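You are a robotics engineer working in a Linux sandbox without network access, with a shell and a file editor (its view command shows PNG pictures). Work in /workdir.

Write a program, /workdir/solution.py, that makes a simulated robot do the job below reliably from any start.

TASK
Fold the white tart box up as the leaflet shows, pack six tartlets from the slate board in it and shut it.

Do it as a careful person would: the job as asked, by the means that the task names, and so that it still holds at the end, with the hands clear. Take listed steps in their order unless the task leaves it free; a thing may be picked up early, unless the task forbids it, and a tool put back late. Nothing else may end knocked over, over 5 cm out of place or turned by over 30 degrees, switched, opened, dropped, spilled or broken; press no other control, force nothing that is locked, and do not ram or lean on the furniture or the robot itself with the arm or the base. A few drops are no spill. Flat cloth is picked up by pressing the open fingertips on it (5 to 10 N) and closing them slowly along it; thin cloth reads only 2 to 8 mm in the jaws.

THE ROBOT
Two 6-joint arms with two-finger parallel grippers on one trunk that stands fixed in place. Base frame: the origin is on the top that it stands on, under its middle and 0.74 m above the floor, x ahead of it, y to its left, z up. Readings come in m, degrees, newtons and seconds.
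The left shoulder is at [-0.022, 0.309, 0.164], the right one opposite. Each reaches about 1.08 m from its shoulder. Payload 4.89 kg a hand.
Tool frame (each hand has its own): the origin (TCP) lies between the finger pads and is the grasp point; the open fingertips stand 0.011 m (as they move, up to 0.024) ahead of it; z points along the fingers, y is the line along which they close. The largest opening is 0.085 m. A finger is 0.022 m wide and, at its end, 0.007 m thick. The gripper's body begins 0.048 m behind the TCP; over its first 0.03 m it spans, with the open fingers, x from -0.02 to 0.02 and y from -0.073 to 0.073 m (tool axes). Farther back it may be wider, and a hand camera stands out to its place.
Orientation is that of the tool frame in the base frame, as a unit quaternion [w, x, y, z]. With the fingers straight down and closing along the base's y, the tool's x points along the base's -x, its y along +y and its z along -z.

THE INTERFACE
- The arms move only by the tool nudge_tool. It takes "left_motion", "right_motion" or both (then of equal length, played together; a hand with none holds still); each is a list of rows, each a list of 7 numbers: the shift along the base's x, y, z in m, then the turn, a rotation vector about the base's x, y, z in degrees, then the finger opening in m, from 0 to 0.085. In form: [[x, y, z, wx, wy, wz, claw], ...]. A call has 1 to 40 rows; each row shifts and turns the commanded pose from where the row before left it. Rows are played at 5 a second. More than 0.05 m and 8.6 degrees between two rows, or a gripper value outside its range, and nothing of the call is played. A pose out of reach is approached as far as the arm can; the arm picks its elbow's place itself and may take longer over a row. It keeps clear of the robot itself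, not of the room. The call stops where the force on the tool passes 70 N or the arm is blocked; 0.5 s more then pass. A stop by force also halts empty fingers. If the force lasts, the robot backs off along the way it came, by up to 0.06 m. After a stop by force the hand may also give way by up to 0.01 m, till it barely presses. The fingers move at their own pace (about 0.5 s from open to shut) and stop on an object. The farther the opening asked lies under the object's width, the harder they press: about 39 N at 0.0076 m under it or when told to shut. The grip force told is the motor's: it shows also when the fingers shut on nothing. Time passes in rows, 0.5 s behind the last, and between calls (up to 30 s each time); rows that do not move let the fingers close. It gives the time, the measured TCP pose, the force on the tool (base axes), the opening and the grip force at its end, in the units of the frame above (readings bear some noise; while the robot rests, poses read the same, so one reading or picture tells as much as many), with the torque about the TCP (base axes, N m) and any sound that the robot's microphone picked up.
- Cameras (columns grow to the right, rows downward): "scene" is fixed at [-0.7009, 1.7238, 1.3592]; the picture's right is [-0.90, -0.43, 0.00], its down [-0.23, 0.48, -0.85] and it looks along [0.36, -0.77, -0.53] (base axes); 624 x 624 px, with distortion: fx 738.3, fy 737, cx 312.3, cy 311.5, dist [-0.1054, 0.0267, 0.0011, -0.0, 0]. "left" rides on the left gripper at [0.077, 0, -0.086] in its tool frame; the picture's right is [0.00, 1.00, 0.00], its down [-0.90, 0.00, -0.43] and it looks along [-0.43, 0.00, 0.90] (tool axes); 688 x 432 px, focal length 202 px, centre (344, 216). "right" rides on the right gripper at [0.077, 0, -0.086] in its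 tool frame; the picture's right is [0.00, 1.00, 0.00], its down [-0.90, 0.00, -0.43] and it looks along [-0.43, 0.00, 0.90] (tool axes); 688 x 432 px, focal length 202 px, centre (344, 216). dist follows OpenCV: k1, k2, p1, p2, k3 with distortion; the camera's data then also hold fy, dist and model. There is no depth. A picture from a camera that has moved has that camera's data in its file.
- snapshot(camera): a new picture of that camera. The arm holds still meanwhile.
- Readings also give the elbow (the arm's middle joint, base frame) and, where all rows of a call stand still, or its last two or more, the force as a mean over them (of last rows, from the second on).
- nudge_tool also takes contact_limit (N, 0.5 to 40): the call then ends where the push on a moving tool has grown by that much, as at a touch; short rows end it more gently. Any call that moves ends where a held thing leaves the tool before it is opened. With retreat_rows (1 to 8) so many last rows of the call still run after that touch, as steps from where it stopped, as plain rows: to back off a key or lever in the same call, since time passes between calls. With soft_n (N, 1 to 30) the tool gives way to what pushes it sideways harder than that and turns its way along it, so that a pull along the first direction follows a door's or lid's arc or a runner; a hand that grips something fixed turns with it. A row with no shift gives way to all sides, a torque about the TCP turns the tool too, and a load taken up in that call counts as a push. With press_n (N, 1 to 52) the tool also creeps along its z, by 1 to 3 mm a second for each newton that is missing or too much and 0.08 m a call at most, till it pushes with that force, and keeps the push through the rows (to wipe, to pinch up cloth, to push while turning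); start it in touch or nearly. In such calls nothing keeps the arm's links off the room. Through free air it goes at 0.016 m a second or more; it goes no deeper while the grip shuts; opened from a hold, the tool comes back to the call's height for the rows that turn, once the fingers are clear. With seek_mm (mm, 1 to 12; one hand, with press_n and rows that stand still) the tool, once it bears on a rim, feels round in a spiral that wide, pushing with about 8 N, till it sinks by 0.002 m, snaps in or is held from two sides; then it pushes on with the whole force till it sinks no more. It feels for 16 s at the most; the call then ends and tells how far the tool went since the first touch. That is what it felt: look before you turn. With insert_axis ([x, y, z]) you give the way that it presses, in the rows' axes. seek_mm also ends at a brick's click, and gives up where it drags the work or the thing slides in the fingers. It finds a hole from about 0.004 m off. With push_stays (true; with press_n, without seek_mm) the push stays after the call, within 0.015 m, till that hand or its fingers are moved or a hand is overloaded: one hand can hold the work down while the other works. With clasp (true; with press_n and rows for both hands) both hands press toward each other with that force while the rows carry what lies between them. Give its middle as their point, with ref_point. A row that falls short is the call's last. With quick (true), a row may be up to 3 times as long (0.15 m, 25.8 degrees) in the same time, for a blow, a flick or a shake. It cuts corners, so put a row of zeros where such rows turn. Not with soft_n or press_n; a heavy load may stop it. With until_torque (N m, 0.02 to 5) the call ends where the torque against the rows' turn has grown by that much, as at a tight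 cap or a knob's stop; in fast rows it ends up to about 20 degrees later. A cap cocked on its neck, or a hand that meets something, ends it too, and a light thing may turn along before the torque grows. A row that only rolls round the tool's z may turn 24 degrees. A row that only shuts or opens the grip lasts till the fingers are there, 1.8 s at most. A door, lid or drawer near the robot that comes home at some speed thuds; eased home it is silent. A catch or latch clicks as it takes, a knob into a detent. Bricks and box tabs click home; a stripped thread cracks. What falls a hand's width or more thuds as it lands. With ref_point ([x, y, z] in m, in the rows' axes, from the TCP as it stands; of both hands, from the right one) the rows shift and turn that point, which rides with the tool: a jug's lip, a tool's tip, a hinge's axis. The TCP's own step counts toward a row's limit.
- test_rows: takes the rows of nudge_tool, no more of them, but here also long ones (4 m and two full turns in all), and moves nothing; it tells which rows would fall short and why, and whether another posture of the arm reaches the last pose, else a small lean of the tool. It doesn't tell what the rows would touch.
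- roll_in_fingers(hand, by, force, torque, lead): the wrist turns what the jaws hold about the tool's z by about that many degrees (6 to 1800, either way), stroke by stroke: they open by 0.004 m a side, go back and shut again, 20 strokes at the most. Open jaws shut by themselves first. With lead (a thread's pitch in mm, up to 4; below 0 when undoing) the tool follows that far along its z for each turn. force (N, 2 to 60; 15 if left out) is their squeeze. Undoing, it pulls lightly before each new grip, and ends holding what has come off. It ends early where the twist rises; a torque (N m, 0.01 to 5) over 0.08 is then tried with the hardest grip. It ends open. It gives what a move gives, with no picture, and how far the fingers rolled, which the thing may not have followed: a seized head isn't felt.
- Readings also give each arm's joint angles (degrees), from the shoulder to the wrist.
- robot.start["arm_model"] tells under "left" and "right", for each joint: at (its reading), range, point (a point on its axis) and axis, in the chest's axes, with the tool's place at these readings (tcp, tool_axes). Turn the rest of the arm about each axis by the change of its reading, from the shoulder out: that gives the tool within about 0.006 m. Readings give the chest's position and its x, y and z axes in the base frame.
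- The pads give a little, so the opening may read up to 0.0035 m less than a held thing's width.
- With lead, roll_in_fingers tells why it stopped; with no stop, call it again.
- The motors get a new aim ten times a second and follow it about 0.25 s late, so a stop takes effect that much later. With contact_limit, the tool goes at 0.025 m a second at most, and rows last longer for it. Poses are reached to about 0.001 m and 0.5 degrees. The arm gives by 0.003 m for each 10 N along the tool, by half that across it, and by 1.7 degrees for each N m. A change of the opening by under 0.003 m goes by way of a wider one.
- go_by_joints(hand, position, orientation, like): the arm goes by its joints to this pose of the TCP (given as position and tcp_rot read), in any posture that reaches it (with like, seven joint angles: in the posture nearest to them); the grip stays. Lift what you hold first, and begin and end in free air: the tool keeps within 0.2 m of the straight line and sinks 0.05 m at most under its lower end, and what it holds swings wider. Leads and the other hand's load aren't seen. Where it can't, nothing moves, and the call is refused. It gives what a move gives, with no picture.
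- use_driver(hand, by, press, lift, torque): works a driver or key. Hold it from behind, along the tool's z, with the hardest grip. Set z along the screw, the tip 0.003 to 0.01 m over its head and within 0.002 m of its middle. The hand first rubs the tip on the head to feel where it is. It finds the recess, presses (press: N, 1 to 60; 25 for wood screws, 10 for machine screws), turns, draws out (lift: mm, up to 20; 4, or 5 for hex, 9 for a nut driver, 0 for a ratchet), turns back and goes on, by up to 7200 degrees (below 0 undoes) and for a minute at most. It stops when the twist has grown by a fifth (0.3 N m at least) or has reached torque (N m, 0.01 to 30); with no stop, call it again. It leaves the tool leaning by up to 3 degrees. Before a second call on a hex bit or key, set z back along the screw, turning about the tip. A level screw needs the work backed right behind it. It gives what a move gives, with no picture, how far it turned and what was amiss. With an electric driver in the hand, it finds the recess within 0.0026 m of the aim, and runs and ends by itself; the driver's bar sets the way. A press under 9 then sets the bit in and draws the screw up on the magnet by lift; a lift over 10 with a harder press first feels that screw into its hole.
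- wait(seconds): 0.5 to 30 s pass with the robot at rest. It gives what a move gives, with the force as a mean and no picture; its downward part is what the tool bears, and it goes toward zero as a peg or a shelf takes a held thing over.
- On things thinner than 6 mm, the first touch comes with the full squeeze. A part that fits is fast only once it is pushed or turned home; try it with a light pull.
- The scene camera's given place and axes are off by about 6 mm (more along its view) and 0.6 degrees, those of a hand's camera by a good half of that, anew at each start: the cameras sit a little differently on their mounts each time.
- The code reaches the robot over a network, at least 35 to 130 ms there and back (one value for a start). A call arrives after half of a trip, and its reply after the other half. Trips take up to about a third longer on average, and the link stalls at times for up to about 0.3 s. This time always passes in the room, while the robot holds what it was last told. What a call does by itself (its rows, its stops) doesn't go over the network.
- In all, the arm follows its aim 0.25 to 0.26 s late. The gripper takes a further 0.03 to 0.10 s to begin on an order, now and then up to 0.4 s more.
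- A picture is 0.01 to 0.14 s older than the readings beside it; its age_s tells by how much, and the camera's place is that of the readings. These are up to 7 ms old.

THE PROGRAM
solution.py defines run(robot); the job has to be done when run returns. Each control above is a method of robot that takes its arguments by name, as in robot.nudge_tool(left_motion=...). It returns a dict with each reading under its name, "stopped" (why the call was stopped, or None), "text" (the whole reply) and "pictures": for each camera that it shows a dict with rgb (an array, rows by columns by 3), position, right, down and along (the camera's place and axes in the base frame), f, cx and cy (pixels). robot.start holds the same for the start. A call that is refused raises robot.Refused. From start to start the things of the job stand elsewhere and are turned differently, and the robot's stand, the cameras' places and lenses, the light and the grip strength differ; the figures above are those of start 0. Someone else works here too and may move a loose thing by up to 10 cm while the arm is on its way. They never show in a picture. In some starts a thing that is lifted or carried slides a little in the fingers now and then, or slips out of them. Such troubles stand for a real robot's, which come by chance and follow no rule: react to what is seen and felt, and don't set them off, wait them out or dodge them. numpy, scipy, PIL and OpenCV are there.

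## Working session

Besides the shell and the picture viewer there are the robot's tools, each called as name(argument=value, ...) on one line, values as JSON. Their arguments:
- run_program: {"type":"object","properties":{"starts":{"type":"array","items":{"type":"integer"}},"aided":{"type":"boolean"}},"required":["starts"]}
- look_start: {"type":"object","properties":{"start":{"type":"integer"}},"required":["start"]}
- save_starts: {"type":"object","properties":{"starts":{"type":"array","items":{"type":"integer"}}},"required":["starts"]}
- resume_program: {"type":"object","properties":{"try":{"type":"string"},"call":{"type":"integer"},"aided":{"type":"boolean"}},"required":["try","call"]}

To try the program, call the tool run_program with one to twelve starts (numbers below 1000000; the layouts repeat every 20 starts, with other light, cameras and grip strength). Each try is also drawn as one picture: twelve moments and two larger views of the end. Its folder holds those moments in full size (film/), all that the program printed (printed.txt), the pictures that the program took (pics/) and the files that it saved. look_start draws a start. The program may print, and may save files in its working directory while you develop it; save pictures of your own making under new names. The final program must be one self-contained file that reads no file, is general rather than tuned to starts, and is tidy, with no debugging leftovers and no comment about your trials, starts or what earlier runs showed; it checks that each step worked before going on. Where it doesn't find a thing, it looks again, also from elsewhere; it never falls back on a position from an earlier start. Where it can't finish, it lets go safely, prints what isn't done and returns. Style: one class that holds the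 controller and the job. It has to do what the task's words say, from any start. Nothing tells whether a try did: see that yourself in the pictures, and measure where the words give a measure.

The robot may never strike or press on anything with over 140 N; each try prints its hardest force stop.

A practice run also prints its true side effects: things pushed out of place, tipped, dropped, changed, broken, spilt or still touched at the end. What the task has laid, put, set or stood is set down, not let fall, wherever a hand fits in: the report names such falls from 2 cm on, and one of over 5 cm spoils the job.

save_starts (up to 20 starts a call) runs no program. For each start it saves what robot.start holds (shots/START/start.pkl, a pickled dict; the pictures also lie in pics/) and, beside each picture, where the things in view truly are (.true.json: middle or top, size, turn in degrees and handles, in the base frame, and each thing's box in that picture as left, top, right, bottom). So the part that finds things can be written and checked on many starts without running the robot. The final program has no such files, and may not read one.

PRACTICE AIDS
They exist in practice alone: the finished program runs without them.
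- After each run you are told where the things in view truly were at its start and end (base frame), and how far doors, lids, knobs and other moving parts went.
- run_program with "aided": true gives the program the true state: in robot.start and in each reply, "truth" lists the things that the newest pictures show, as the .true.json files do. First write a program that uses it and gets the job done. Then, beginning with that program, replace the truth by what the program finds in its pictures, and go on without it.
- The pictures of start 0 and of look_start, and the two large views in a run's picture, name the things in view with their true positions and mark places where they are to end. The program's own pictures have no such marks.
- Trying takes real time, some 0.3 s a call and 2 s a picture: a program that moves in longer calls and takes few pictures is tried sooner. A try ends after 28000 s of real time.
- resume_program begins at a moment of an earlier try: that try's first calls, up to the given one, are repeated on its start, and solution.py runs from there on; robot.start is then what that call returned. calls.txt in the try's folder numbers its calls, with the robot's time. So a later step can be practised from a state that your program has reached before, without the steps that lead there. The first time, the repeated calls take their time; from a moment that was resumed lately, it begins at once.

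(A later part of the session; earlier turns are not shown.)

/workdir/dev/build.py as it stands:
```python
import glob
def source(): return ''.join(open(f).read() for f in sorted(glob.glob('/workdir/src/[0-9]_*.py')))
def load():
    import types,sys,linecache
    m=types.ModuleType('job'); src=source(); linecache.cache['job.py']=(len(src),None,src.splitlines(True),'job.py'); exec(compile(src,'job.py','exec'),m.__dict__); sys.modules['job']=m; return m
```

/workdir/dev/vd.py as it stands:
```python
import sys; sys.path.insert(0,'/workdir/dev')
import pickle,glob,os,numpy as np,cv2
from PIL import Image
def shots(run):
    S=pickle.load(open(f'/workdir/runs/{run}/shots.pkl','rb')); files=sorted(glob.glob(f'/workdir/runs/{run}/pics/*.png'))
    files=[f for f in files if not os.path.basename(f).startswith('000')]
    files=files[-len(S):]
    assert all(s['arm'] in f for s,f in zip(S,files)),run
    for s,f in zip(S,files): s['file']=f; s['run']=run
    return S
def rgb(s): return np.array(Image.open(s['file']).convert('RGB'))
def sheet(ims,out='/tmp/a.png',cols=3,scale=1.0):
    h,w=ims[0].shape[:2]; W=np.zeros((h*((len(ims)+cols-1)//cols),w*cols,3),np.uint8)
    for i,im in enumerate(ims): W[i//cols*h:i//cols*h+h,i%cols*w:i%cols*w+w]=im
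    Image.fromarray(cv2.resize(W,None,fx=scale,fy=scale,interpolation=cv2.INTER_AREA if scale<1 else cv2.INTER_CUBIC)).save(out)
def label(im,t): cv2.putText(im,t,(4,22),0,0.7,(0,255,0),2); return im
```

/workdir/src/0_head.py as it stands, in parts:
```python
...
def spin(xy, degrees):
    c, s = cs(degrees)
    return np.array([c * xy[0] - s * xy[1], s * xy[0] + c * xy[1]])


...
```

View /tmp/a.png

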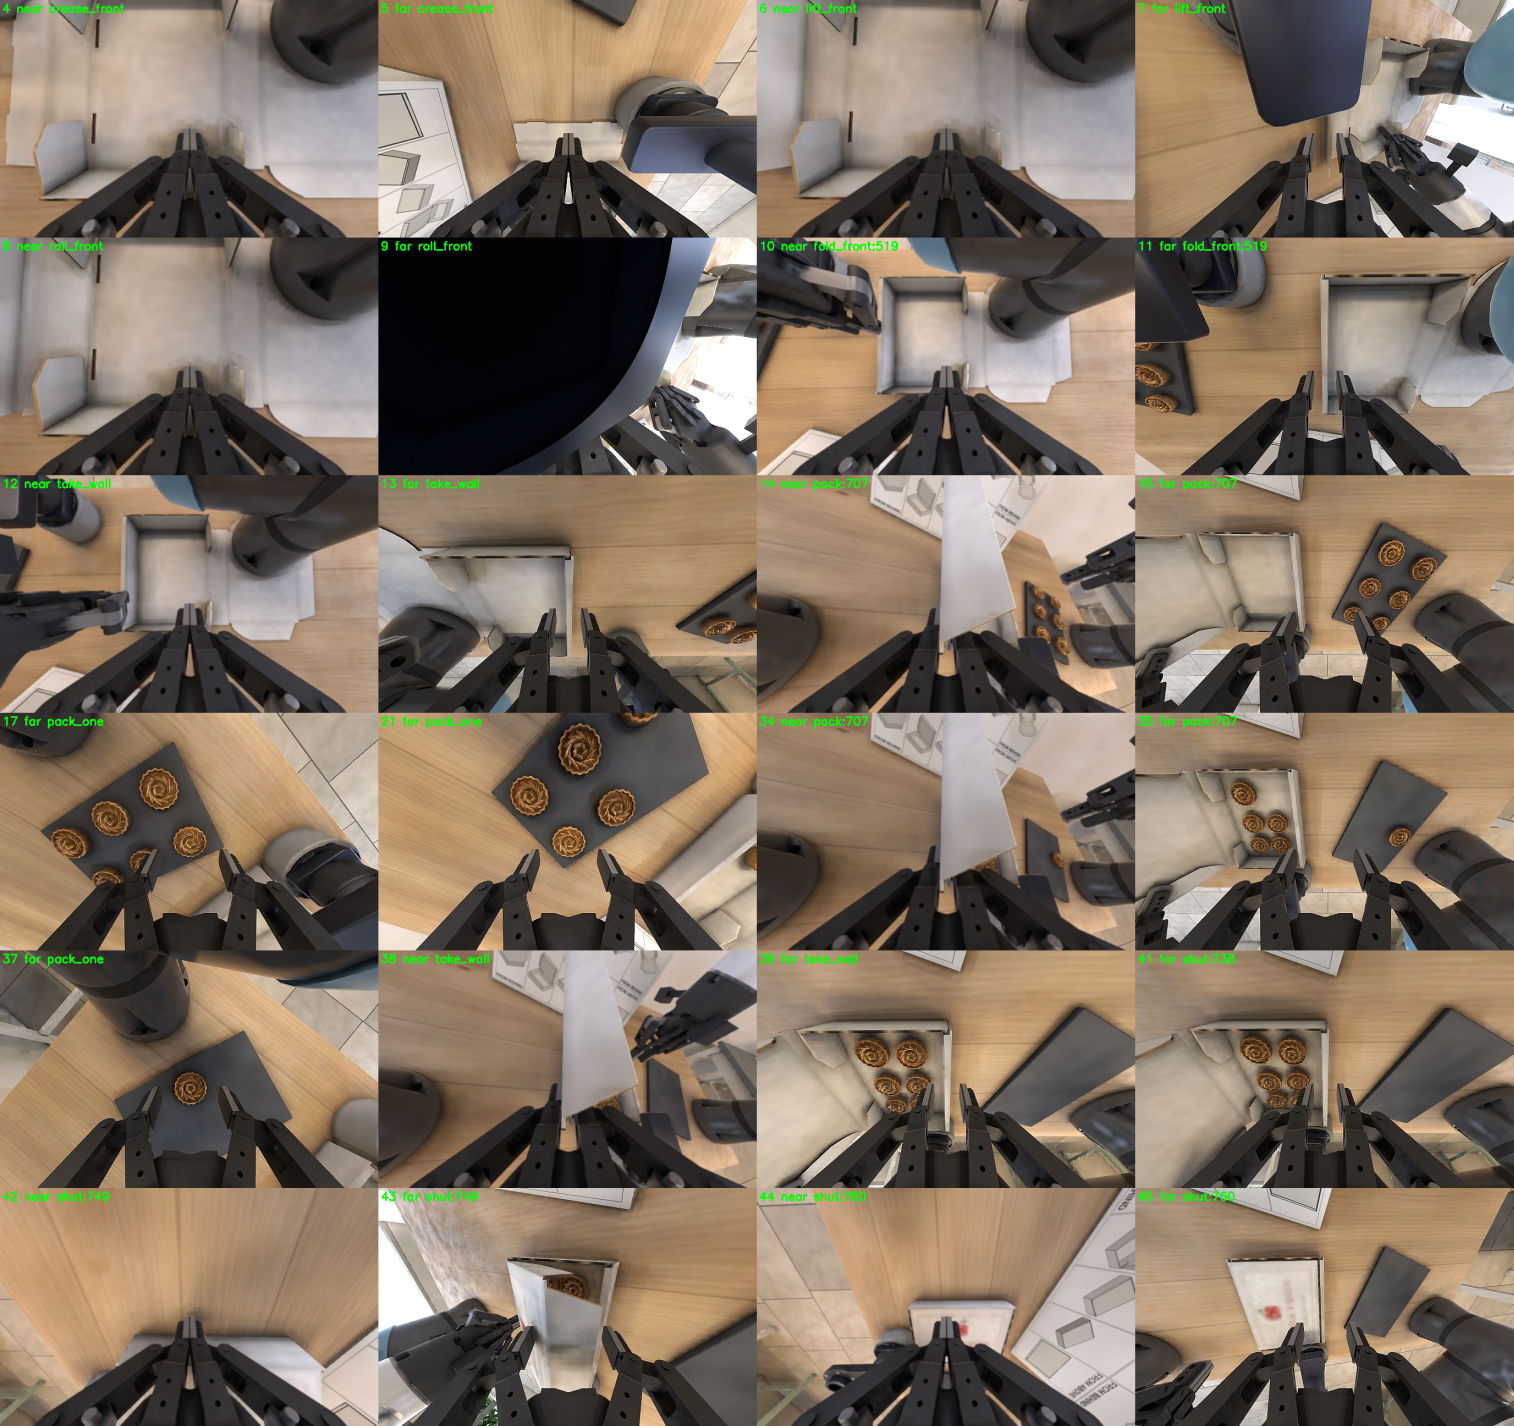

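```bash
cd /workdir; python - <<'EOF'
import sys; sys.path.insert(0,'/workdir/dev')
from vd import *
S=shots('069_start1'); T=shots('058_start9')
sheet([rgb(S[13])[90:330,60:400],rgb(S[11])[50:290,300:640],rgb(T[16])[60:300,20:360],rgb(T[51])[20:260,300:640]],cols=2,scale=2.2)
EOF
```

```text
(no output)
```

View /tmp/a.png

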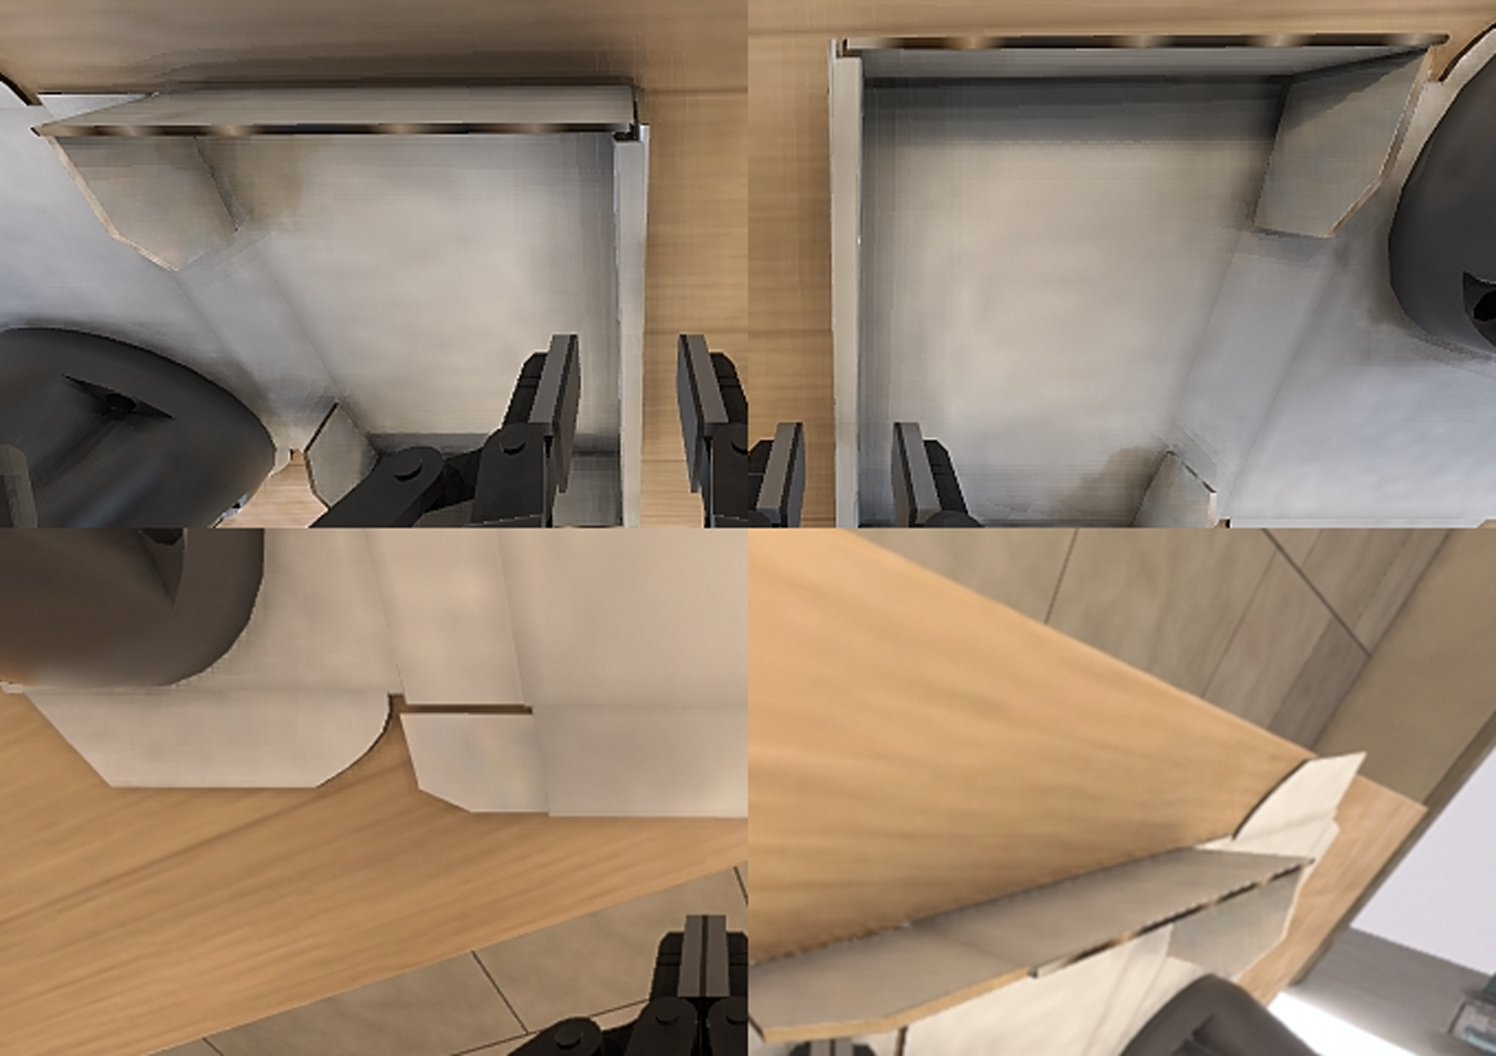

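```bash
cd /workdir; cat > /tmp/t.py <<'EOF'
import sys; sys.path.insert(0,'/workdir/dev')
from vd import *
import build; job=build.load()
def proj(s,P):
    c=s['cam']; m=np.array([1,-1 if s['mirrored'] else 1,1]); d=P*m/1000-np.array(c['position']); z=d@c['along']
    return np.stack([c['cx']+c['f']*(d@c['right'])/z,c['cy']+c['f']*(d@c['down'])/z],-1),z
for run in ['058_start1','058_start5','058_start9','058_start19','055_start7','055_start3','055_start11','055_start14']:
    S=shots(run); out={'near':[],'far':[]}
    for s in S[2:40]:
        if s['tbox'] is None: continue
        im=cv2.GaussianBlur(rgb(s).astype(np.float32),(0,0),1.5); b=s['tbox']
        def col(us,vs):
            P=np.array([[*(b[:2]+job.spin((u,v),b[2])),0] for u in us for v in vs]); p,z=proj(s,P); p=p.astype(int)
            ok=(z>0)&(p[:,0]>=0)&(p[:,0]<688)&(p[:,1]>=0)&(p[:,1]<250); c=im[p[ok,1],p[ok,0]]; c=c[c[:,0]>90]
            return (np.median(np.log(c[:,0]/c[:,2])),np.median(c[:,0])) if len(c)>20 else (np.nan,np.nan)
        c=np.log((im[...,0]+1)/(im[...,2]+1))[::4,::4][im[::4,::4,0]>90]
        out[s['hand']].append([*col(range(-90,91,10),range(-160,70,10)),*col(range(160,185,5),range(-200,200,10)),*np.percentile(c,[15,90])])
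    for h,o in out.items():
        o=np.array(o); print(run,h,'card %.2f %.2f %.2f'%tuple(np.nanpercentile(o[:,0],[0,50,100])),'wood %.2f %.2f %.2f'%tuple(np.nanpercentile(o[:,2],[0,50,100])),'R',np.nanpercentile(o[:,1],[0,100]).round(),'p15 %.2f %.2f'%(o[:,4].min(),o[:,4].max()),'p90 %.2f %.2f'%(o[:,5].min(),o[:,5].max()))
EOF
python /tmp/t.py 2>&1 | grep -v Warn
```

```text
058_start1 near card 0.11 0.16 0.19 wood 0.19 0.47 0.51 R [158. 213.] p15 -0.00 0.12 p90 0.40 0.59
058_start1 far card 0.10 0.13 0.18 wood 0.01 0.44 0.50 R [172. 232.] p15 -0.04 0.06 p90 0.22 0.56
058_start5 near card 0.07 0.10 0.11 wood 0.18 0.43 0.47 R [167. 205.] p15 0.06 0.12 p90 0.37 0.55
058_start5 far card 0.13 0.15 0.16 wood 0.22 0.49 0.53 R [114. 216.] p15 0.09 0.16 p90 0.21 0.62
058_start9 near card 0.25 0.27 0.28 wood 0.37 0.57 0.65 R [189. 237.] p15 0.25 0.28 p90 0.52 0.72
058_start9 far card 0.14 0.17 0.20 wood 0.28 0.34 0.54 R [164. 255.] p15 0.12 0.20 p90 0.31 0.63
058_start19 near card 0.22 0.24 0.25 wood 0.27 0.61 0.63 R [139. 179.] p15 0.20 0.24 p90 0.48 0.64
058_start19 far card 0.15 0.17 0.19 wood 0.16 0.53 0.56 R [113. 157.] p15 0.13 0.17 p90 0.22 0.57
055_start7 near card 0.14 0.15 0.16 wood 0.22 0.46 0.51 R [141. 218.] p15 0.14 0.16 p90 0.49 0.59
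055_start7 far card 0.18 0.20 0.21 wood 0.25 0.52 0.58 R [167. 253.] p15 0.11 0.23 p90 0.28 0.66
055_start3 near card 0.06 0.10 0.10 wood 0.35 0.39 0.41 R [163. 220.] p15 -0.05 0.07 p90 0.36 0.52
055_start3 far card 0.18 0.18 0.22 wood 0.23 0.47 0.58 R [148. 212.] p15 0.01 0.16 p90 0.27 0.63
055_start11 near card 0.15 0.15 0.15 wood 0.50 0.53 0.56 R [187. 235.] p15 0.14 0.15 p90 0.54 0.57
055_start11 far card 0.18 0.19 0.20 wood 0.58 0.60 0.61 R [176. 226.] p15 0.14 0.19 p90 0.45 0.61
055_start14 near card 0.18 0.18 0.20 wood 0.21 0.58 0.60 R [196. 246.] p15 0.14 0.19 p90 0.37 0.61
055_start14 far card 0.23 0.25 0.26 wood 0.30 0.64 0.68 R [189. 254.] p15 0.09 0.27 p90 0.33 0.70
```

```bash
cd /workdir; ls; ls src dev; wc -l src/*.py; cat src/0_head.py
```

```text
dev
pics
runs
shots
solution.py
src
start0
dev:
__pycache__
an.py
build.py
card.py
core.py
dry.py
dry2.py
dv.py
ed.py
geo.py
harness.py
lg.sh
lib.py
model.py
ops.py
space.py
survey053.py
vd.py

src:
0_head.py
1_arms.py
3_walls.py
4_lid.py
5_job.py
  131 src/0_head.py
  136 src/1_arms.py
  253 src/3_walls.py
  241 src/4_lid.py
   46 src/5_job.py
  807 total
"""Folds the white tart box as the leaflet shows, packs six tartlets into it and shuts it.

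Lengths are in mm, angles in degrees. The work frame is the base frame, mirrored if need be so that the
blank lies at positive y; the near hand is the one on that side. The box frame has u to the box's right
and v toward its lid. A hand pose is [x, y, z, lean toward x, lean toward y, roll, opening].
"""
import re

import cv2
import numpy as np
from scipy.spatial.transform import Rotation

NEAR, FAR = "near", "far"
HANDS = (NEAR, FAR)
UP = np.array([0.0, 0.0, 1.0])
DOWNWARD = np.diag([-1.0, 1.0, -1.0])
NEAR_FOOT, FAR_FOOT = np.array([60.0, 420.0]), np.array([60.0, -420.0])
NEAR_PARK = np.array([320.0, 300, 330, 0, 0, -90, 0])
ELBOW_ROOM = 272
HALF_CARD = 1.5


def band(half_width, start, end):
    return [(-half_width, start), (half_width, start), (half_width, end), (-half_width, end)]


def blank_panels():
    """Each panel's parent, a point of its hinge, its direction from the hinge and its outline, lying flat."""
    panels = {
        "base": (None, (0, -83), (0, 1), band(106.5, -81.5, 81.5)),
        "front": ("base", (0, -81.5), (0, -1), band(106.5, -126.7, -81.5)),
        "top": ("front", (0, -126.7), (0, -1), band(106.5, -133.4, -126.7)),
        "inner": ("top", (0, -133.4), (0, -1), band(103, -175, -133.4)),
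        "back": ("base", (0, 81.5), (0, 1), band(106.5, 81.5, 126.7)),
        "lid": ("back", (0, 126.7), (0, 1), band(103, 126.7, 280)),
        "flap": ("lid", (0, 280), (0, 1), [(-97, 280), (97, 280), (87, 316), (-87, 316)]),
    }
    for side, name in ((1, "right"), (-1, "left")):
        for part, parent, hinge, out, outline in (
                ("side", "base", (106.5, 0), (1, 0), [(106.5, -78.2), (151.7, -78.2), (151.7, 78.2), (106.5, 78.2)]),
                ("front ear", name + " side", (0, -78.2), (0, -1),
                 [(109, -78.2), (109, -135.5), (141, -135.5), (150.5, -120.5), (150.5, -78.2)]),
                ("back ear", name + " side", (0, 78.2), (0, 1),
                 [(109, 78.2), (150.5, 78.2), (150.5, 113.8), (141, 128.8), (109, 128.8)]),
                ("wing", "lid", (103, 0), (1, 0),
                 [(103, 133), (120, 140), (133, 155), (138.5, 173), (138.5, 259), (103, 272)])):
            flip = np.array([side, 1])
            panels[f"{name} {part}"] = (parent, hinge * flip, out * flip, (outline * flip)[::side])
    return panels


PANELS = blank_panels()
# Lean of the hand along an ear's swing, by side and end of the box.
EAR_LEANS = {
    (-1, 1): ((-12, -22), (-20, -14), (-24, -4), (-22, -5), (-12, -15)),
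    (1, 1): ((6, -20), (14, -10), (14, -2), (10, -8), (8, -12)),
    (-1, -1): ((-6, 0), (-8, -2), (-6, -4), (-6, -4), (-6, -2)),
    (1, -1): ((10, -12), (10, -12), (8, -12), (5, -12), (5, -12)),
}
# Each tartlet's place in the box, with the roll and the tilt of the hand that sets it there.
PLACES = (((-60, 30), 150, -8), ((-60, -26), 45, 4), ((0, 30), 45, 0),
          ((60, 30), 30, -8), ((0, -26), 45, 0), ((60, -26), 45, 0))


def turn(axis, degrees):
    return cv2.Rodrigues(np.asarray(axis, float) * np.radians(degrees))[0]


def cs(degrees):
    return np.cos(np.radians(degrees)), np.sin(np.radians(degrees))


def spin(xy, degrees):
    c, s = cs(degrees)
    return np.array([c * xy[0] - s * xy[1], s * xy[0] + c * xy[1]])


def named(side, part):
    return ("right " if side > 0 else "left ") + part


def panel_frames(folds):
    """Rotation and shift that take each panel from the flat blank to its place in the box frame."""
    frames = {}
    for name, (parent, hinge, out, _) in PANELS.items():
        axes = turn((out[1], -out[0], 0), folds.get(name, 0))
        pivot = np.array([*hinge, HALF_CARD if parent else 0])
        above, shift = frames[parent] if parent else (np.eye(3), 0)
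        frames[name] = above @ axes, above @ (pivot - axes @ pivot) + shift
    return frames


def attitude(pose):
    """Tool axes of a hand pose."""
    return turn((-pose[4], pose[3], 0), 1) @ turn(UP, pose[5]) @ DOWNWARD


def lean_and_roll(axes, about):
    """Lean and roll of tool axes; of the rolls that fit, the one nearest to about."""
    tilt = np.degrees(np.arccos(np.clip(-axes[2, 2], -1, 1)))
    lean = -axes[:2, 2] * tilt / max(np.hypot(*axes[:2, 2]), 1e-9)
    across = attitude([0, 0, 0, *lean, 0]).T @ axes[:, 1]
    return lean, about + (np.degrees(np.arctan2(across[0], across[1])) - about + 180) % 360 - 180


def tip_offset(opening, finger):
    """Tool-frame place of one fingertip (finger 1 or -1), or of the middle between the two (finger 0)."""
    depth = np.interp(opening, [0, 20, 40, 60, 85], [24, 24.2, 22.5, 19, 11])
    return np.array([0.0, finger * opening / 2, depth])


def hand_pose(tip, lean=(0, 0), roll=0, opening=0, finger=0):
    pose = np.array([0, 0, 0, lean[0], lean[1], roll, opening], float)
    pose[:3] = np.asarray(tip, float) - attitude(pose) @ tip_offset(opening, finger)
    return pose


def raised(pose, height):
    return pose + np.array([0, 0, height, 0, 0, 0, 0])


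class TartBoxJob:
    def __init__(self, robot):
        self.robot = robot
        self.reply = robot.start
        self.heard = ""
        self.box = np.zeros(3)
        self.folds = dict.fromkeys(PANELS, 0.0)
        self.mounts = {"left": np.zeros(6), "right": np.zeros(6)}
        self.face(False)
```

```bash
cd /workdir; cat src/1_arms.py; cat src/5_job.py
```

```text
    # ----- The arms -----

    def face(self, mirrored):
        """Sets up the work frame."""
        self.mirrored = mirrored
        self.mirror = np.array([1.0, -1.0 if mirrored else 1.0, 1.0])
        self.arm = {NEAR: "right", FAR: "left"} if mirrored else {NEAR: "left", FAR: "right"}
        self.aim = {hand: self.measured(hand) for hand in HANDS}

    def reading(self, hand, name):
        return self.reply[self.arm[hand] + "_" + name]

    def opening(self, hand):
        return float(np.clip(1000 * self.reading(hand, "grip_width"), 0, 85))

    def measured(self, hand):
        w, x, y, z = self.reading(hand, "tcp_rot")
        axes = Rotation.from_quat([x, y, z, w]).as_matrix() * np.outer(self.mirror, self.mirror)
        joints = self.reading(hand, "joint angles")
        lean, roll = lean_and_roll(axes, (joints[6] - joints[0]) * (1 if hand == NEAR else -1))
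        return np.array([*(1000 * self.mirror * self.reading(hand, "position")), *lean, roll, self.opening(hand)])

    def force(self, hand):
        """Force on a hand in the box's axes."""
        force = self.mirror * self.reply.get(self.arm[hand] + "_mean force", self.reading(hand, "ft_force"))
        return np.array([*spin(force, -self.box[2]), force[2]])

    def at(self, tip, lean=(0, 0), roll=0, opening=0, finger=0):
        """Hand pose for a fingertip place, lean and roll that are given in the box frame."""
        yaw = self.box[2]
        return hand_pose([*(self.box[:2] + spin(tip, yaw)), tip[2]], spin(lean, yaw), roll + yaw, opening, finger)

    def rows(self, poses):
        rows = []
        for a, b in zip(poses, poses[1:]):
            twist = Rotation.from_matrix(attitude(b) @ attitude(a).T).as_rotvec(degrees=True)
            row = [*((b - a)[:3] * self.mirror / 1000), *(twist * self.mirror * self.mirror[1]), np.clip(b[6], 0, 85) / 1000]
            rows.append([float(value) for value in row])
        return rows

    def send(self, poses, options):
        motions = {self.arm[hand] + "_motion": self.rows(part) for hand, part in poses.items()}
        self.note(self.robot.nudge_tool(**motions, **options))

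    def note(self, reply):
        self.reply = reply
        self.heard += " ".join(re.findall(r"heard: (.*)", reply["text"])) + " "

    def play(self, paths, step=40, turn_step=8, rest=0, carrying=False, **options):
        """Moves one hand or both through their poses. Tells whether no touch or lost load ended it early."""
        poses = {hand: [self.aim[hand]] for hand in paths}
        for goals in zip(*paths.values()):
            changes = [goal - poses[hand][-1] for hand, goal in zip(paths, goals)]
            count = max(max(np.linalg.norm(c[:3]) / step, (np.hypot(*c[3:5]) + abs(c[5])) / turn_step) for c in changes)
            for hand, goal in zip(paths, goals):
                poses[hand] += list(np.linspace(poses[hand][-1], goal, int(np.ceil(max(count, 1))) + 1)[1:])
        poses = {hand: part + part[-1:] * rest for hand, part in poses.items()}
        length = len(poses[next(iter(poses))])
        for start in range(0, length - 1, 40):
            self.send({hand: part[start:start + 41] for hand, part in poses.items()}, options)
            stop = self.reply["stopped"]
            for hand, part in poses.items():
                self.aim[hand] = part[:start + 41][-1].copy()
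                if stop or "press_n" in options:
                    self.aim[hand][:6] = self.measured(hand)[:6]
            if not stop:
                continue
            if "left the tool" in stop and not carrying:
                done = min(start + int(re.search(r"row (\d+)", stop).group(1)) + 1, length - 1)
                return self.play({hand: part[done:] for hand, part in poses.items()}, step * 1.5, min(turn_step * 1.5, 8), **options)
            if "left the tool" in stop or "contact_limit" in options:
                return False
            raise RuntimeError("an arm was stopped on its way")
        return True

    def move(self, hand, *path, **options):
        return self.play({hand: path}, **options)

    def shifted(self, hand, dx=0, dy=0, dz=0):
        return self.aim[hand] + [dx, dy, dz, 0, 0, 0, 0]

    def grip(self, hand, opening, rest=2):
        self.move(hand, np.append(self.aim[hand][:6], opening), rest=rest)

    def miss(self, hand):
        return np.linalg.norm((self.measured(hand) - self.aim[hand])[:3])

    def settle(self, hand):
        """Brings a hand that is in free air exactly to its aim."""
        goal = self.aim[hand]
        x, y, z, w = Rotation.from_matrix(attitude(goal) * np.outer(self.mirror, self.mirror)).as_quat().tolist()
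        try:
            self.note(self.robot.go_by_joints(hand=self.arm[hand], position=(goal[:3] * self.mirror / 1000).tolist(),
                                              orientation=[w, x, y, z], like=self.reading(hand, "joint angles")))
        except self.robot.Refused:
            if self.miss(hand) > 2.5:
                self.aim[hand] = np.append(self.measured(hand)[:6], goal[6])
                self.move(hand, goal, step=10, rest=1)
        self.check(self.miss(hand) < 4, "a hand does not reach its place")

    def lift(self, hand, height=60):
        self.move(hand, self.shifted(hand, dz=height), step=15)
        self.settle(hand)

    @staticmethod
    def way_round(start, goal):
        """Poses that keep the near hand at a distance from its own shoulder."""
        ends = [pose[:2] - NEAR_FOOT for pose in (start, goal)]
        bearings = [np.arctan2(x, -y) for x, y in ends]
        radii = [max(np.linalg.norm(end), ELBOW_ROOM) for end in ends]
        count = int(abs(bearings[1] - bearings[0]) / 0.2)
        poses = []
        for share in np.linspace(0, 1, count + 2)[1:-1] if count > 1 else []:
            pose = start + share * (goal - start)
            bearing, radius = np.interp(share, [0, 1], bearings), np.interp(share, [0, 1], radii)
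            pose[:2] = NEAR_FOOT + radius * np.array([np.sin(bearing), -np.cos(bearing)])
            pose[3:5] = start[3:5] * max(0, 1 - 3 * share) + goal[3:5] * max(0, 3 * share - 2)
            poses.append(pose)
        return poses

    def travel(self, hand, goal, height=150):
        """Up, across and down to a pose in free air."""
        start, over = self.aim[hand].copy(), goal.copy()
        start[2], over[2] = max(start[2], height), max(over[2], height)
        self.move(hand, start, *(self.way_round(start, over) if hand == NEAR else []), over, rest=1)
        if over[2] > goal[2]:
            if self.miss(hand) > 4:
                self.settle(hand)
            self.move(hand, goal, step=25)
        self.settle(hand)

    @staticmethod
    def check(holds, complaint):
        if not holds:
            raise RuntimeError(complaint)

    # ----- The job -----

    def survey(self):
        """Finds the blank and sets up the work frame."""
        self.play({hand: [np.array([*self.aim[hand][:2], 370, 0, 0, 0, 0])] for hand in HANDS})
        self.play({NEAR: [np.array([290, 190, 360, 0, 0, -90, 0.0])], FAR: [np.array([290, -190, 360, 0, 0, 90, 0.0])]}, rest=1)
        self.find_blank()
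        self.play({NEAR: [NEAR_PARK], FAR: [np.array([170, 130, 250, 0, 0, 90, 0.0])]}, rest=1)
        self.locate(reach=25)

    def learn_cameras(self):
        """Looks at the flat blank from three sides with each hand, to learn how the cameras sit."""
        views = []
        for hand, places in ((FAR, ((150, 120, 190, 90), (150, 140, 220, 0), (110, 130, 220, 180))),
                             (NEAR, ((200, 150, 200, -90), (110, 140, 220, -180), (150, 150, 220, 0)))):
            if hand == NEAR:
                self.travel(FAR, np.array([200, -120, 220, 0, 0, 90, 0.0]))
            for x, y, z, roll in places:
                self.move(hand, np.array([x, y, z, 0, 0, roll, 0.0]), rest=2)
                views.append(self.view(hand))
        self.calibrate(views)
        self.travel(NEAR, np.array([240, 190, 200, 0, 0, 0, 0.0]))

    def steps(self):
        return [
            ("finding the blank", self.survey),
            ("placing the blank", lambda: self.drag_blank(self.station(103, 195, 0)[:2])),
            ("measuring the blank", self.learn_cameras),
            ("folding up the first side", lambda: self.fold_side(1)),
            ("folding up the second side", lambda: self.fold_side(-1)),
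            ("folding in the first ear", lambda: self.fold_ear(-1, 1)),
            ("folding in the second ear", lambda: self.fold_ear(1, 1)),
            ("folding in the third ear", lambda: self.fold_ear(-1, -1)),
            ("folding in the fourth ear", lambda: self.fold_ear(1, -1)),
            ("rolling the front wall", self.fold_front),
            ("raising the back wall and lid", self.raise_lid),
            ("folding in the wings", self.fold_wings),
            ("folding in the flap", self.fold_flap),
            ("packing the tartlets", self.pack),
            ("shutting the box", self.shut),
        ]


WALL_GRIP = {FAR: (45, (10, 0), 180), NEAR: (-58, (-6, 0), -180)}
LID_START = {False: (157, 28, 0), True: (221, 61, -21)}
LID_STATION = {False: (160, 46, 0), True: (167, 42, -2)}
```

```bash
cd /workdir; cat src/3_walls.py
```

```text
    # ----- Moving and holding the blank -----

    def unturned(self, place, lean, roll):
        """Place, lean and roll that are given along the work frame's axes, in the box frame."""
        return spin(place, -self.box[2]), spin(lean, -self.box[2]), roll - self.box[2]

    def touch_down(self, hand, place, lean, roll):
        """Sets shut fingers on the card."""
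        self.travel(hand, self.at((*place, 13), lean, roll), 110)
        touched = not self.move(hand, self.at((*place, -3), lean, roll), step=2, contact_limit=3)
        self.check(touched, "the fingers do not meet the card")

    def hold(self, hand, place, lean, roll, newtons):
        self.touch_down(hand, place, lean, roll)
        self.move(hand, rest=4, press_n=newtons, insert_axis=[0, 0, -1], push_stays=True)

    def stand_back(self):
        """Takes the far hand off the box, to where it sees it."""
        if self.aim[FAR][2] < 100:
            self.lift(FAR, 70)
        self.travel(FAR, np.array([170, -20, 150, 0, -20, 90, 0.0]))

    def station(self, x, y, yaw):
        """A working place for the box, a little farther out where the leaflet stands behind the mast."""
        return np.array([x + 12.0 * self.mirrored, y, yaw])

    def off_station(self, station, reach=5, swing=2.5):
        return np.linalg.norm(self.box[:2] - station[:2]) > reach or abs(self.box[2] - station[2]) > swing

    def drag_blank(self, goal):
        """Drags the flat blank under a leaning fingertip to where both hands reach round it."""
        for _ in range(8):
            way = (goal - self.box[:2]) / 0.85
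            if np.linalg.norm(way) < 8:
                return
            way *= min(1, 90 / np.linalg.norm(way))
            self.touch_down(FAR, *self.unturned((np.clip(170 - self.box[0], 10, 70), -45), (15, 0), 0))
            self.move(FAR, self.shifted(FAR, dz=-4), self.shifted(FAR, *way, -4), step=4, rest=1)
            self.move(FAR, self.shifted(FAR, dz=25), step=10)
            self.box[:2] += 0.85 * way
            self.travel(FAR, np.array([170, 130, 190, 0, 0, 90, 0.0]))
            self.locate(reach=25)
        raise RuntimeError("the blank does not follow the finger")

    def slide(self, station, along=0, by_way_of=()):
        """Takes the box by its right side with the near hand and sets it at a station."""
        for _ in range(3):
            if not self.off_station(station):
                return
            self.stand_back()

            def astride(opening, height=22):
                return self.at((109.5, along, height), (8, 0), -90, opening)

            self.travel(NEAR, astride(34, 65), 110)
            self.locate()
            self.move(NEAR, astride(34, 65), astride(34), step=15, rest=1)
            self.grip(NEAR, 0)
            path = []
            for goal in (*by_way_of, station):
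                for self.box in np.linspace(self.box, goal, 4)[1:]:
                    path.append(astride(0))
            if self.opening(NEAR) > 1.5:
                self.move(NEAR, *path, step=8, turn_step=2, rest=2)
            self.grip(NEAR, 30, rest=1)
            self.lift(NEAR, 50)
            self.locate()
            by_way_of = ()
        self.check(not self.off_station(station, 8, 4), "the box does not follow the hand")

    # ----- Sides, ears and front wall -----

    def edge_pose(self, out, hinge, along, radius, angle, lean, roll, under=0):
        """Shut fingers whose leading edge is at a point of a base panel that stands at an angle."""
        out, (c, s) = np.array(out, float), cs(angle)
        point = (hinge + radius * c + under * s) * out + along * np.abs(out[::-1])
        pose = self.at((*point, HALF_CARD + radius * s - under * c), lean * out, roll)
        width = attitude(pose)[:, 0]
        pose[:3] += 11 * width * np.sign(width[:2] @ spin(out, self.box[2]))
        return pose

    def catch_edge(self, hand, pose, width, out, push):
        """Sets the fingertips on the table and against a flat panel's edge. Gives the edge's offset and the height."""
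        self.move(hand, raised(pose(width + 7, 0, 2), 10), raised(pose(width + 7, 0, 2), 5), step=20)
        self.settle(hand)
        height, radius = -2.0, width - 3
        for _ in range(5):
            self.move(hand, raised(pose(width + 7, 0, 2), height), step=0.7, rest=2)
            felt = self.force(hand)[2]
            if 1 < felt < 6:
                break
            height += (felt - 3) / 3.5 if felt > 1 else -1
        for _ in range(6):
            self.move(hand, raised(pose(radius, 0, 2), height), step=1.5, rest=2)
            felt = self.force(hand)[:2] @ out
            if abs(felt - push) < 2.5:
                return radius + felt / 2.3 - width, height
            radius -= np.clip((push - felt) / 2.5, -2, 3)
        raise RuntimeError("the fingers do not catch the card's edge")

    def fold_side(self, side):
        name, out, offset = named(side, "side"), np.array([side, 0]), 0

        def pose(radius, angle, lean, under=0):
            along, roll = (10 + max(-self.box[2] - 10, 0) / 2, 0) if side > 0 else (-22, -180)
            return self.edge_pose(out, 106.5 + offset, along, radius, angle, lean, roll, under)

        if side < 0:
            self.slide(self.station(106, 195, 0), 10)
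        self.stand_back()
        self.travel(NEAR, raised(pose(52, 0, 2), 70), 120)
        self.hold(FAR, (0 if side > 0 else 20, -58), spin((14, -28), -self.box[2]), 90 - self.box[2], 42)
        self.locate()
        if self.folds[name] < 9:
            offset, height = self.catch_edge(NEAR, pose, 45.2, out, 10)
            self.move(NEAR, *[raised(pose(37.8, angle, min(15, 2 + 0.6 * angle)), height)
                              for angle in (0, 8, 14, 20, 26, 32, 38, 44)], step=2, rest=2)
            self.move(NEAR, raised(pose(46, 20, 10), -2), raised(pose(52, 0, 8), 3), step=4)
            offset = 0
            self.locate()
        else:
            self.move(NEAR, raised(pose(54, 0, 8), 3), step=10, rest=1)
        self.move(NEAR, raised(pose(38, 0, 10), 3), step=3, rest=2)
        offset = -1
        self.move(NEAR, *[pose(40 - angle / 10, angle, 12) for angle in (10, 20, 30, 40)], step=2.5, rest=2)
        self.move(NEAR, *[pose(radius, angle, 10) for radius, angle in ((36, 50), (35, 60), (34, 70), (33, 85))],
                  *[pose(32, angle, 8, HALF_CARD) for angle in (105, 120, 135, 147)], step=3)
        self.move(NEAR, rest=35)
        self.move(NEAR, *[pose(35, angle, 8, HALF_CARD) for angle in (130, 110, 90, 75)],
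                  raised(pose(45, 70, 8), 30), raised(pose(45, 70, 8), 70), step=8, rest=1)
        self.confirm(name, 81, 72, 100)

    def ear_pose(self, side, end, angle, returning=False):
        """One finger behind an ear that stands at an angle; the other stays outside the side wall."""
        lean = [np.interp(angle, [0, 30, 60, 90, 150], column) for column in zip(*EAR_LEANS[side, end])]
        roll = 90 if (side, end) == (1, -1) else -90
        axes, (c, s) = attitude([0, 0, 0, *lean, roll]), cs(angle)
        finger, rise = -side * np.sign(axes[0, 1]), -30 / axes[2, 2]
        corners = np.array([axes @ [x, finger * y, -z] for x in (-11, 11)
                            for y, z in ((0, 0), (7, 0), (12, 8), (12, rise), (0, rise))])[:, :2]
        along, behind = np.array([-side * s, end * c]), np.array([side * c, end * s])
        depth = corners @ behind
        touch = np.average(corners, axis=0, weights=np.exp(-(depth - depth.min()) / 2))
        tip = (np.array([106.5 * side, 78.2 * end]) + along * (np.interp(angle, [90, 150], [30, 36]) - touch @ along)
               + behind * (HALF_CARD - depth.min()))
        outside = 112 if returning else np.interp(angle, [115, 150], [126, 109.5])
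        opening = max(outside - side * tip[0], 0) * np.clip(angle / 35 - 1, 0, 1)
        return self.at((*tip, 14), lean, roll, opening, finger)

    def fold_ear(self, side, end):
        name, hand = named(side, "back ear" if end > 0 else "front ear"), FAR if (side, end) == (1, -1) else NEAR
        if (side, end) == (-1, 1):
            self.slide((130, 174, 19), 10, [(132, 195, 5)])
        else:
            self.slide((110, 205, -10), -10, [(132, 195, 5)] if self.box[2] > 5 else [])
        if hand == FAR:
            self.stand_back()
            self.hold(NEAR, (-50, 20), (10, -20), 45, 20)
        self.travel(hand, raised(self.ear_pose(side, end, -36), 60), 110)
        if hand == NEAR and self.aim[FAR][2] > 60:
            self.hold(FAR, *(((40, -50), (0, -30), 90) if (side, end) == (-1, 1) else ((70, -105), (10, -30), 180)), 20)
        self.locate()
        self.move(hand, raised(self.ear_pose(side, end, -36), 45), self.ear_pose(side, end, -36), step=10)
        self.move(hand, *[self.ear_pose(side, end, angle) for angle in range(-20, 91, 10)], step=6, rest=2)
        self.move(hand, *[self.ear_pose(side, end, angle) for angle in np.linspace(100, 165, 7)], step=4, rest=6)
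        self.move(hand, *[self.ear_pose(side, end, angle, True) for angle in (150, 135, 120, 110, 100, 90, 80, 74)],
                  raised(self.ear_pose(side, end, 74, True), 65), step=8, rest=1)
        self.confirm(name, 87, 74, 105)

    def crease_front(self):
        """Catches the front wall's free edge and bends its inner wall over, so that fingers get under it."""
        out, offset = np.array([0, -1]), 0

        def pose(radius, angle, lean):
            return self.edge_pose(out, 133.4 + offset, 0, radius, angle, lean, 90)

        self.travel(FAR, raised(pose(48, 0, 2), 70), 120)
        self.locate()
        offset, height = self.catch_edge(FAR, pose, 41.6, out, 12)
        self.move(FAR, raised(pose(33.4, 0, 2), height), step=1.5, rest=1)
        self.move(FAR, *[raised(pose(*point), height) for point in (
            (33.6, 8, 5), (34, 15, 9), (34.5, 23, 13), (35, 30, 16), (35.5, 37, 18), (36, 45, 20))], step=1.5)
        self.move(FAR, *[pose(35, angle, 20) for angle in (55, 70, 85, 100, 112, 125)], step=2.5, rest=10)
        self.move(FAR, *[pose(38, angle, 20) for angle in (100, 80, 55)], pose(55, 35, 20), step=6)

    def lift_front(self):
        """Takes the inner wall between the fingers and lifts the front wall off the table by it."""
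        def pose(angle, opening, out=0):
            axes, shift = panel_frames({"front": angle, "top": 5, "inner": 52 - angle / 5})["inner"]
            return self.at(axes @ [0, -155 - out, HALF_CARD] + shift, (0, 0.8 * angle - 33), 0, opening)

        self.move(FAR, pose(0, 26, 45), step=10, rest=1)
        self.locate()
        self.move(FAR, pose(0, 26, 35), pose(0, 26), step=8, rest=1)
        self.grip(FAR, 0)
        self.check(1.5 < self.opening(FAR) < 6, "the fingers miss the inner wall")
        self.move(FAR, *[pose(angle, 0) for angle in range(10, 71, 10)], step=5, turn_step=4, rest=4)
        self.move(FAR, pose(55, 0), pose(38, 0), step=8, turn_step=6)
        self.grip(FAR, 26, rest=1)
        self.move(FAR, pose(38, 26, 40), step=12)

    def roll_front(self):
        """One finger swings the wall up and turns its inner wall down over the ears; the other then backs the wall."""
        def pose(v, z, lean, outer=0):
            return self.at((0, v, z), (0, -lean), 0, (v - outer) / cs(lean)[0] if outer else 0, 1)

        def sweep(*path, step=3):
            self.move(FAR, *[pose(*point) for point in path], step=step, rest=1)

        def behind(radius, angle, lean):
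            (c, s), (c_lean, s_lean) = cs(angle), cs(lean)
            return -81.5 - radius * c - 10 * c_lean, HALF_CARD + radius * s - 7 * s_lean, lean

        self.move(FAR, pose(-165, 90, 15), pose(-160, 20, 28), step=15)
        self.locate()
        sweep(behind(62, 18, 28), behind(46, 25, 28), behind(44, 45, 28), behind(44, 65, 24), behind(44, 90, 18), step=4)
        sweep((-89, 53, 15), (-80, 60, 10), (-70, 60, 5), (-65, 53, 0))
        sweep((-63, 54, -5, -110), (-61, 51, 14, -108), (-58, 45, 14, -85))
        for p in ((-58, 36, 7, -83), (-59, 28, 2, -83), (-62, 20, 0, -83), (-66, 13, 0, -83), (-74, 9, 0, -83)):
            sweep(p, step=2)
        self.check(self.opening(FAR) < 16, "the inner wall does not go down")

    def lock_front(self):
        """While the far hand keeps the roll together, the near hand presses it down till its tabs click home."""
        def above(height):
            return self.at((88, -80, height), (20, 20), -45)

        self.lift(NEAR, 70)
        self.move(NEAR, above(80), above(66), step=25)
        self.settle(NEAR)
        self.heard = ""
        for height, opening in ((45, 9), (42, 9), (40, 9), (38, 9), (36, 9)):
            self.play({NEAR: [above(height)], FAR: [np.append(self.aim[FAR][:6], opening)]}, step=2, rest=3)
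            if self.force(NEAR)[2] > 50:
                break
        self.check("click" in self.heard, "the tabs do not click")
        self.move(NEAR, above(75), self.at((65, 40, 120), (28, 0), 0), step=20)
        self.grip(FAR, 26, rest=1)
        self.lift(FAR, 70)

    def fold_front(self):
        self.stand_back()
        if self.aim[NEAR][2] < 60:
            self.lift(NEAR)
        self.slide((130, 205, 0))
        self.hold(NEAR, (65, 40), (28, 0), 0, 42)
        self.crease_front()
        self.lift_front()
        self.roll_front()
        self.lock_front()
        self.folds.update({name: 90.0 for name in PANELS if name.endswith(("side", "ear", "top", "inner"))})
        self.confirm("front", 90, 84, 96)
```

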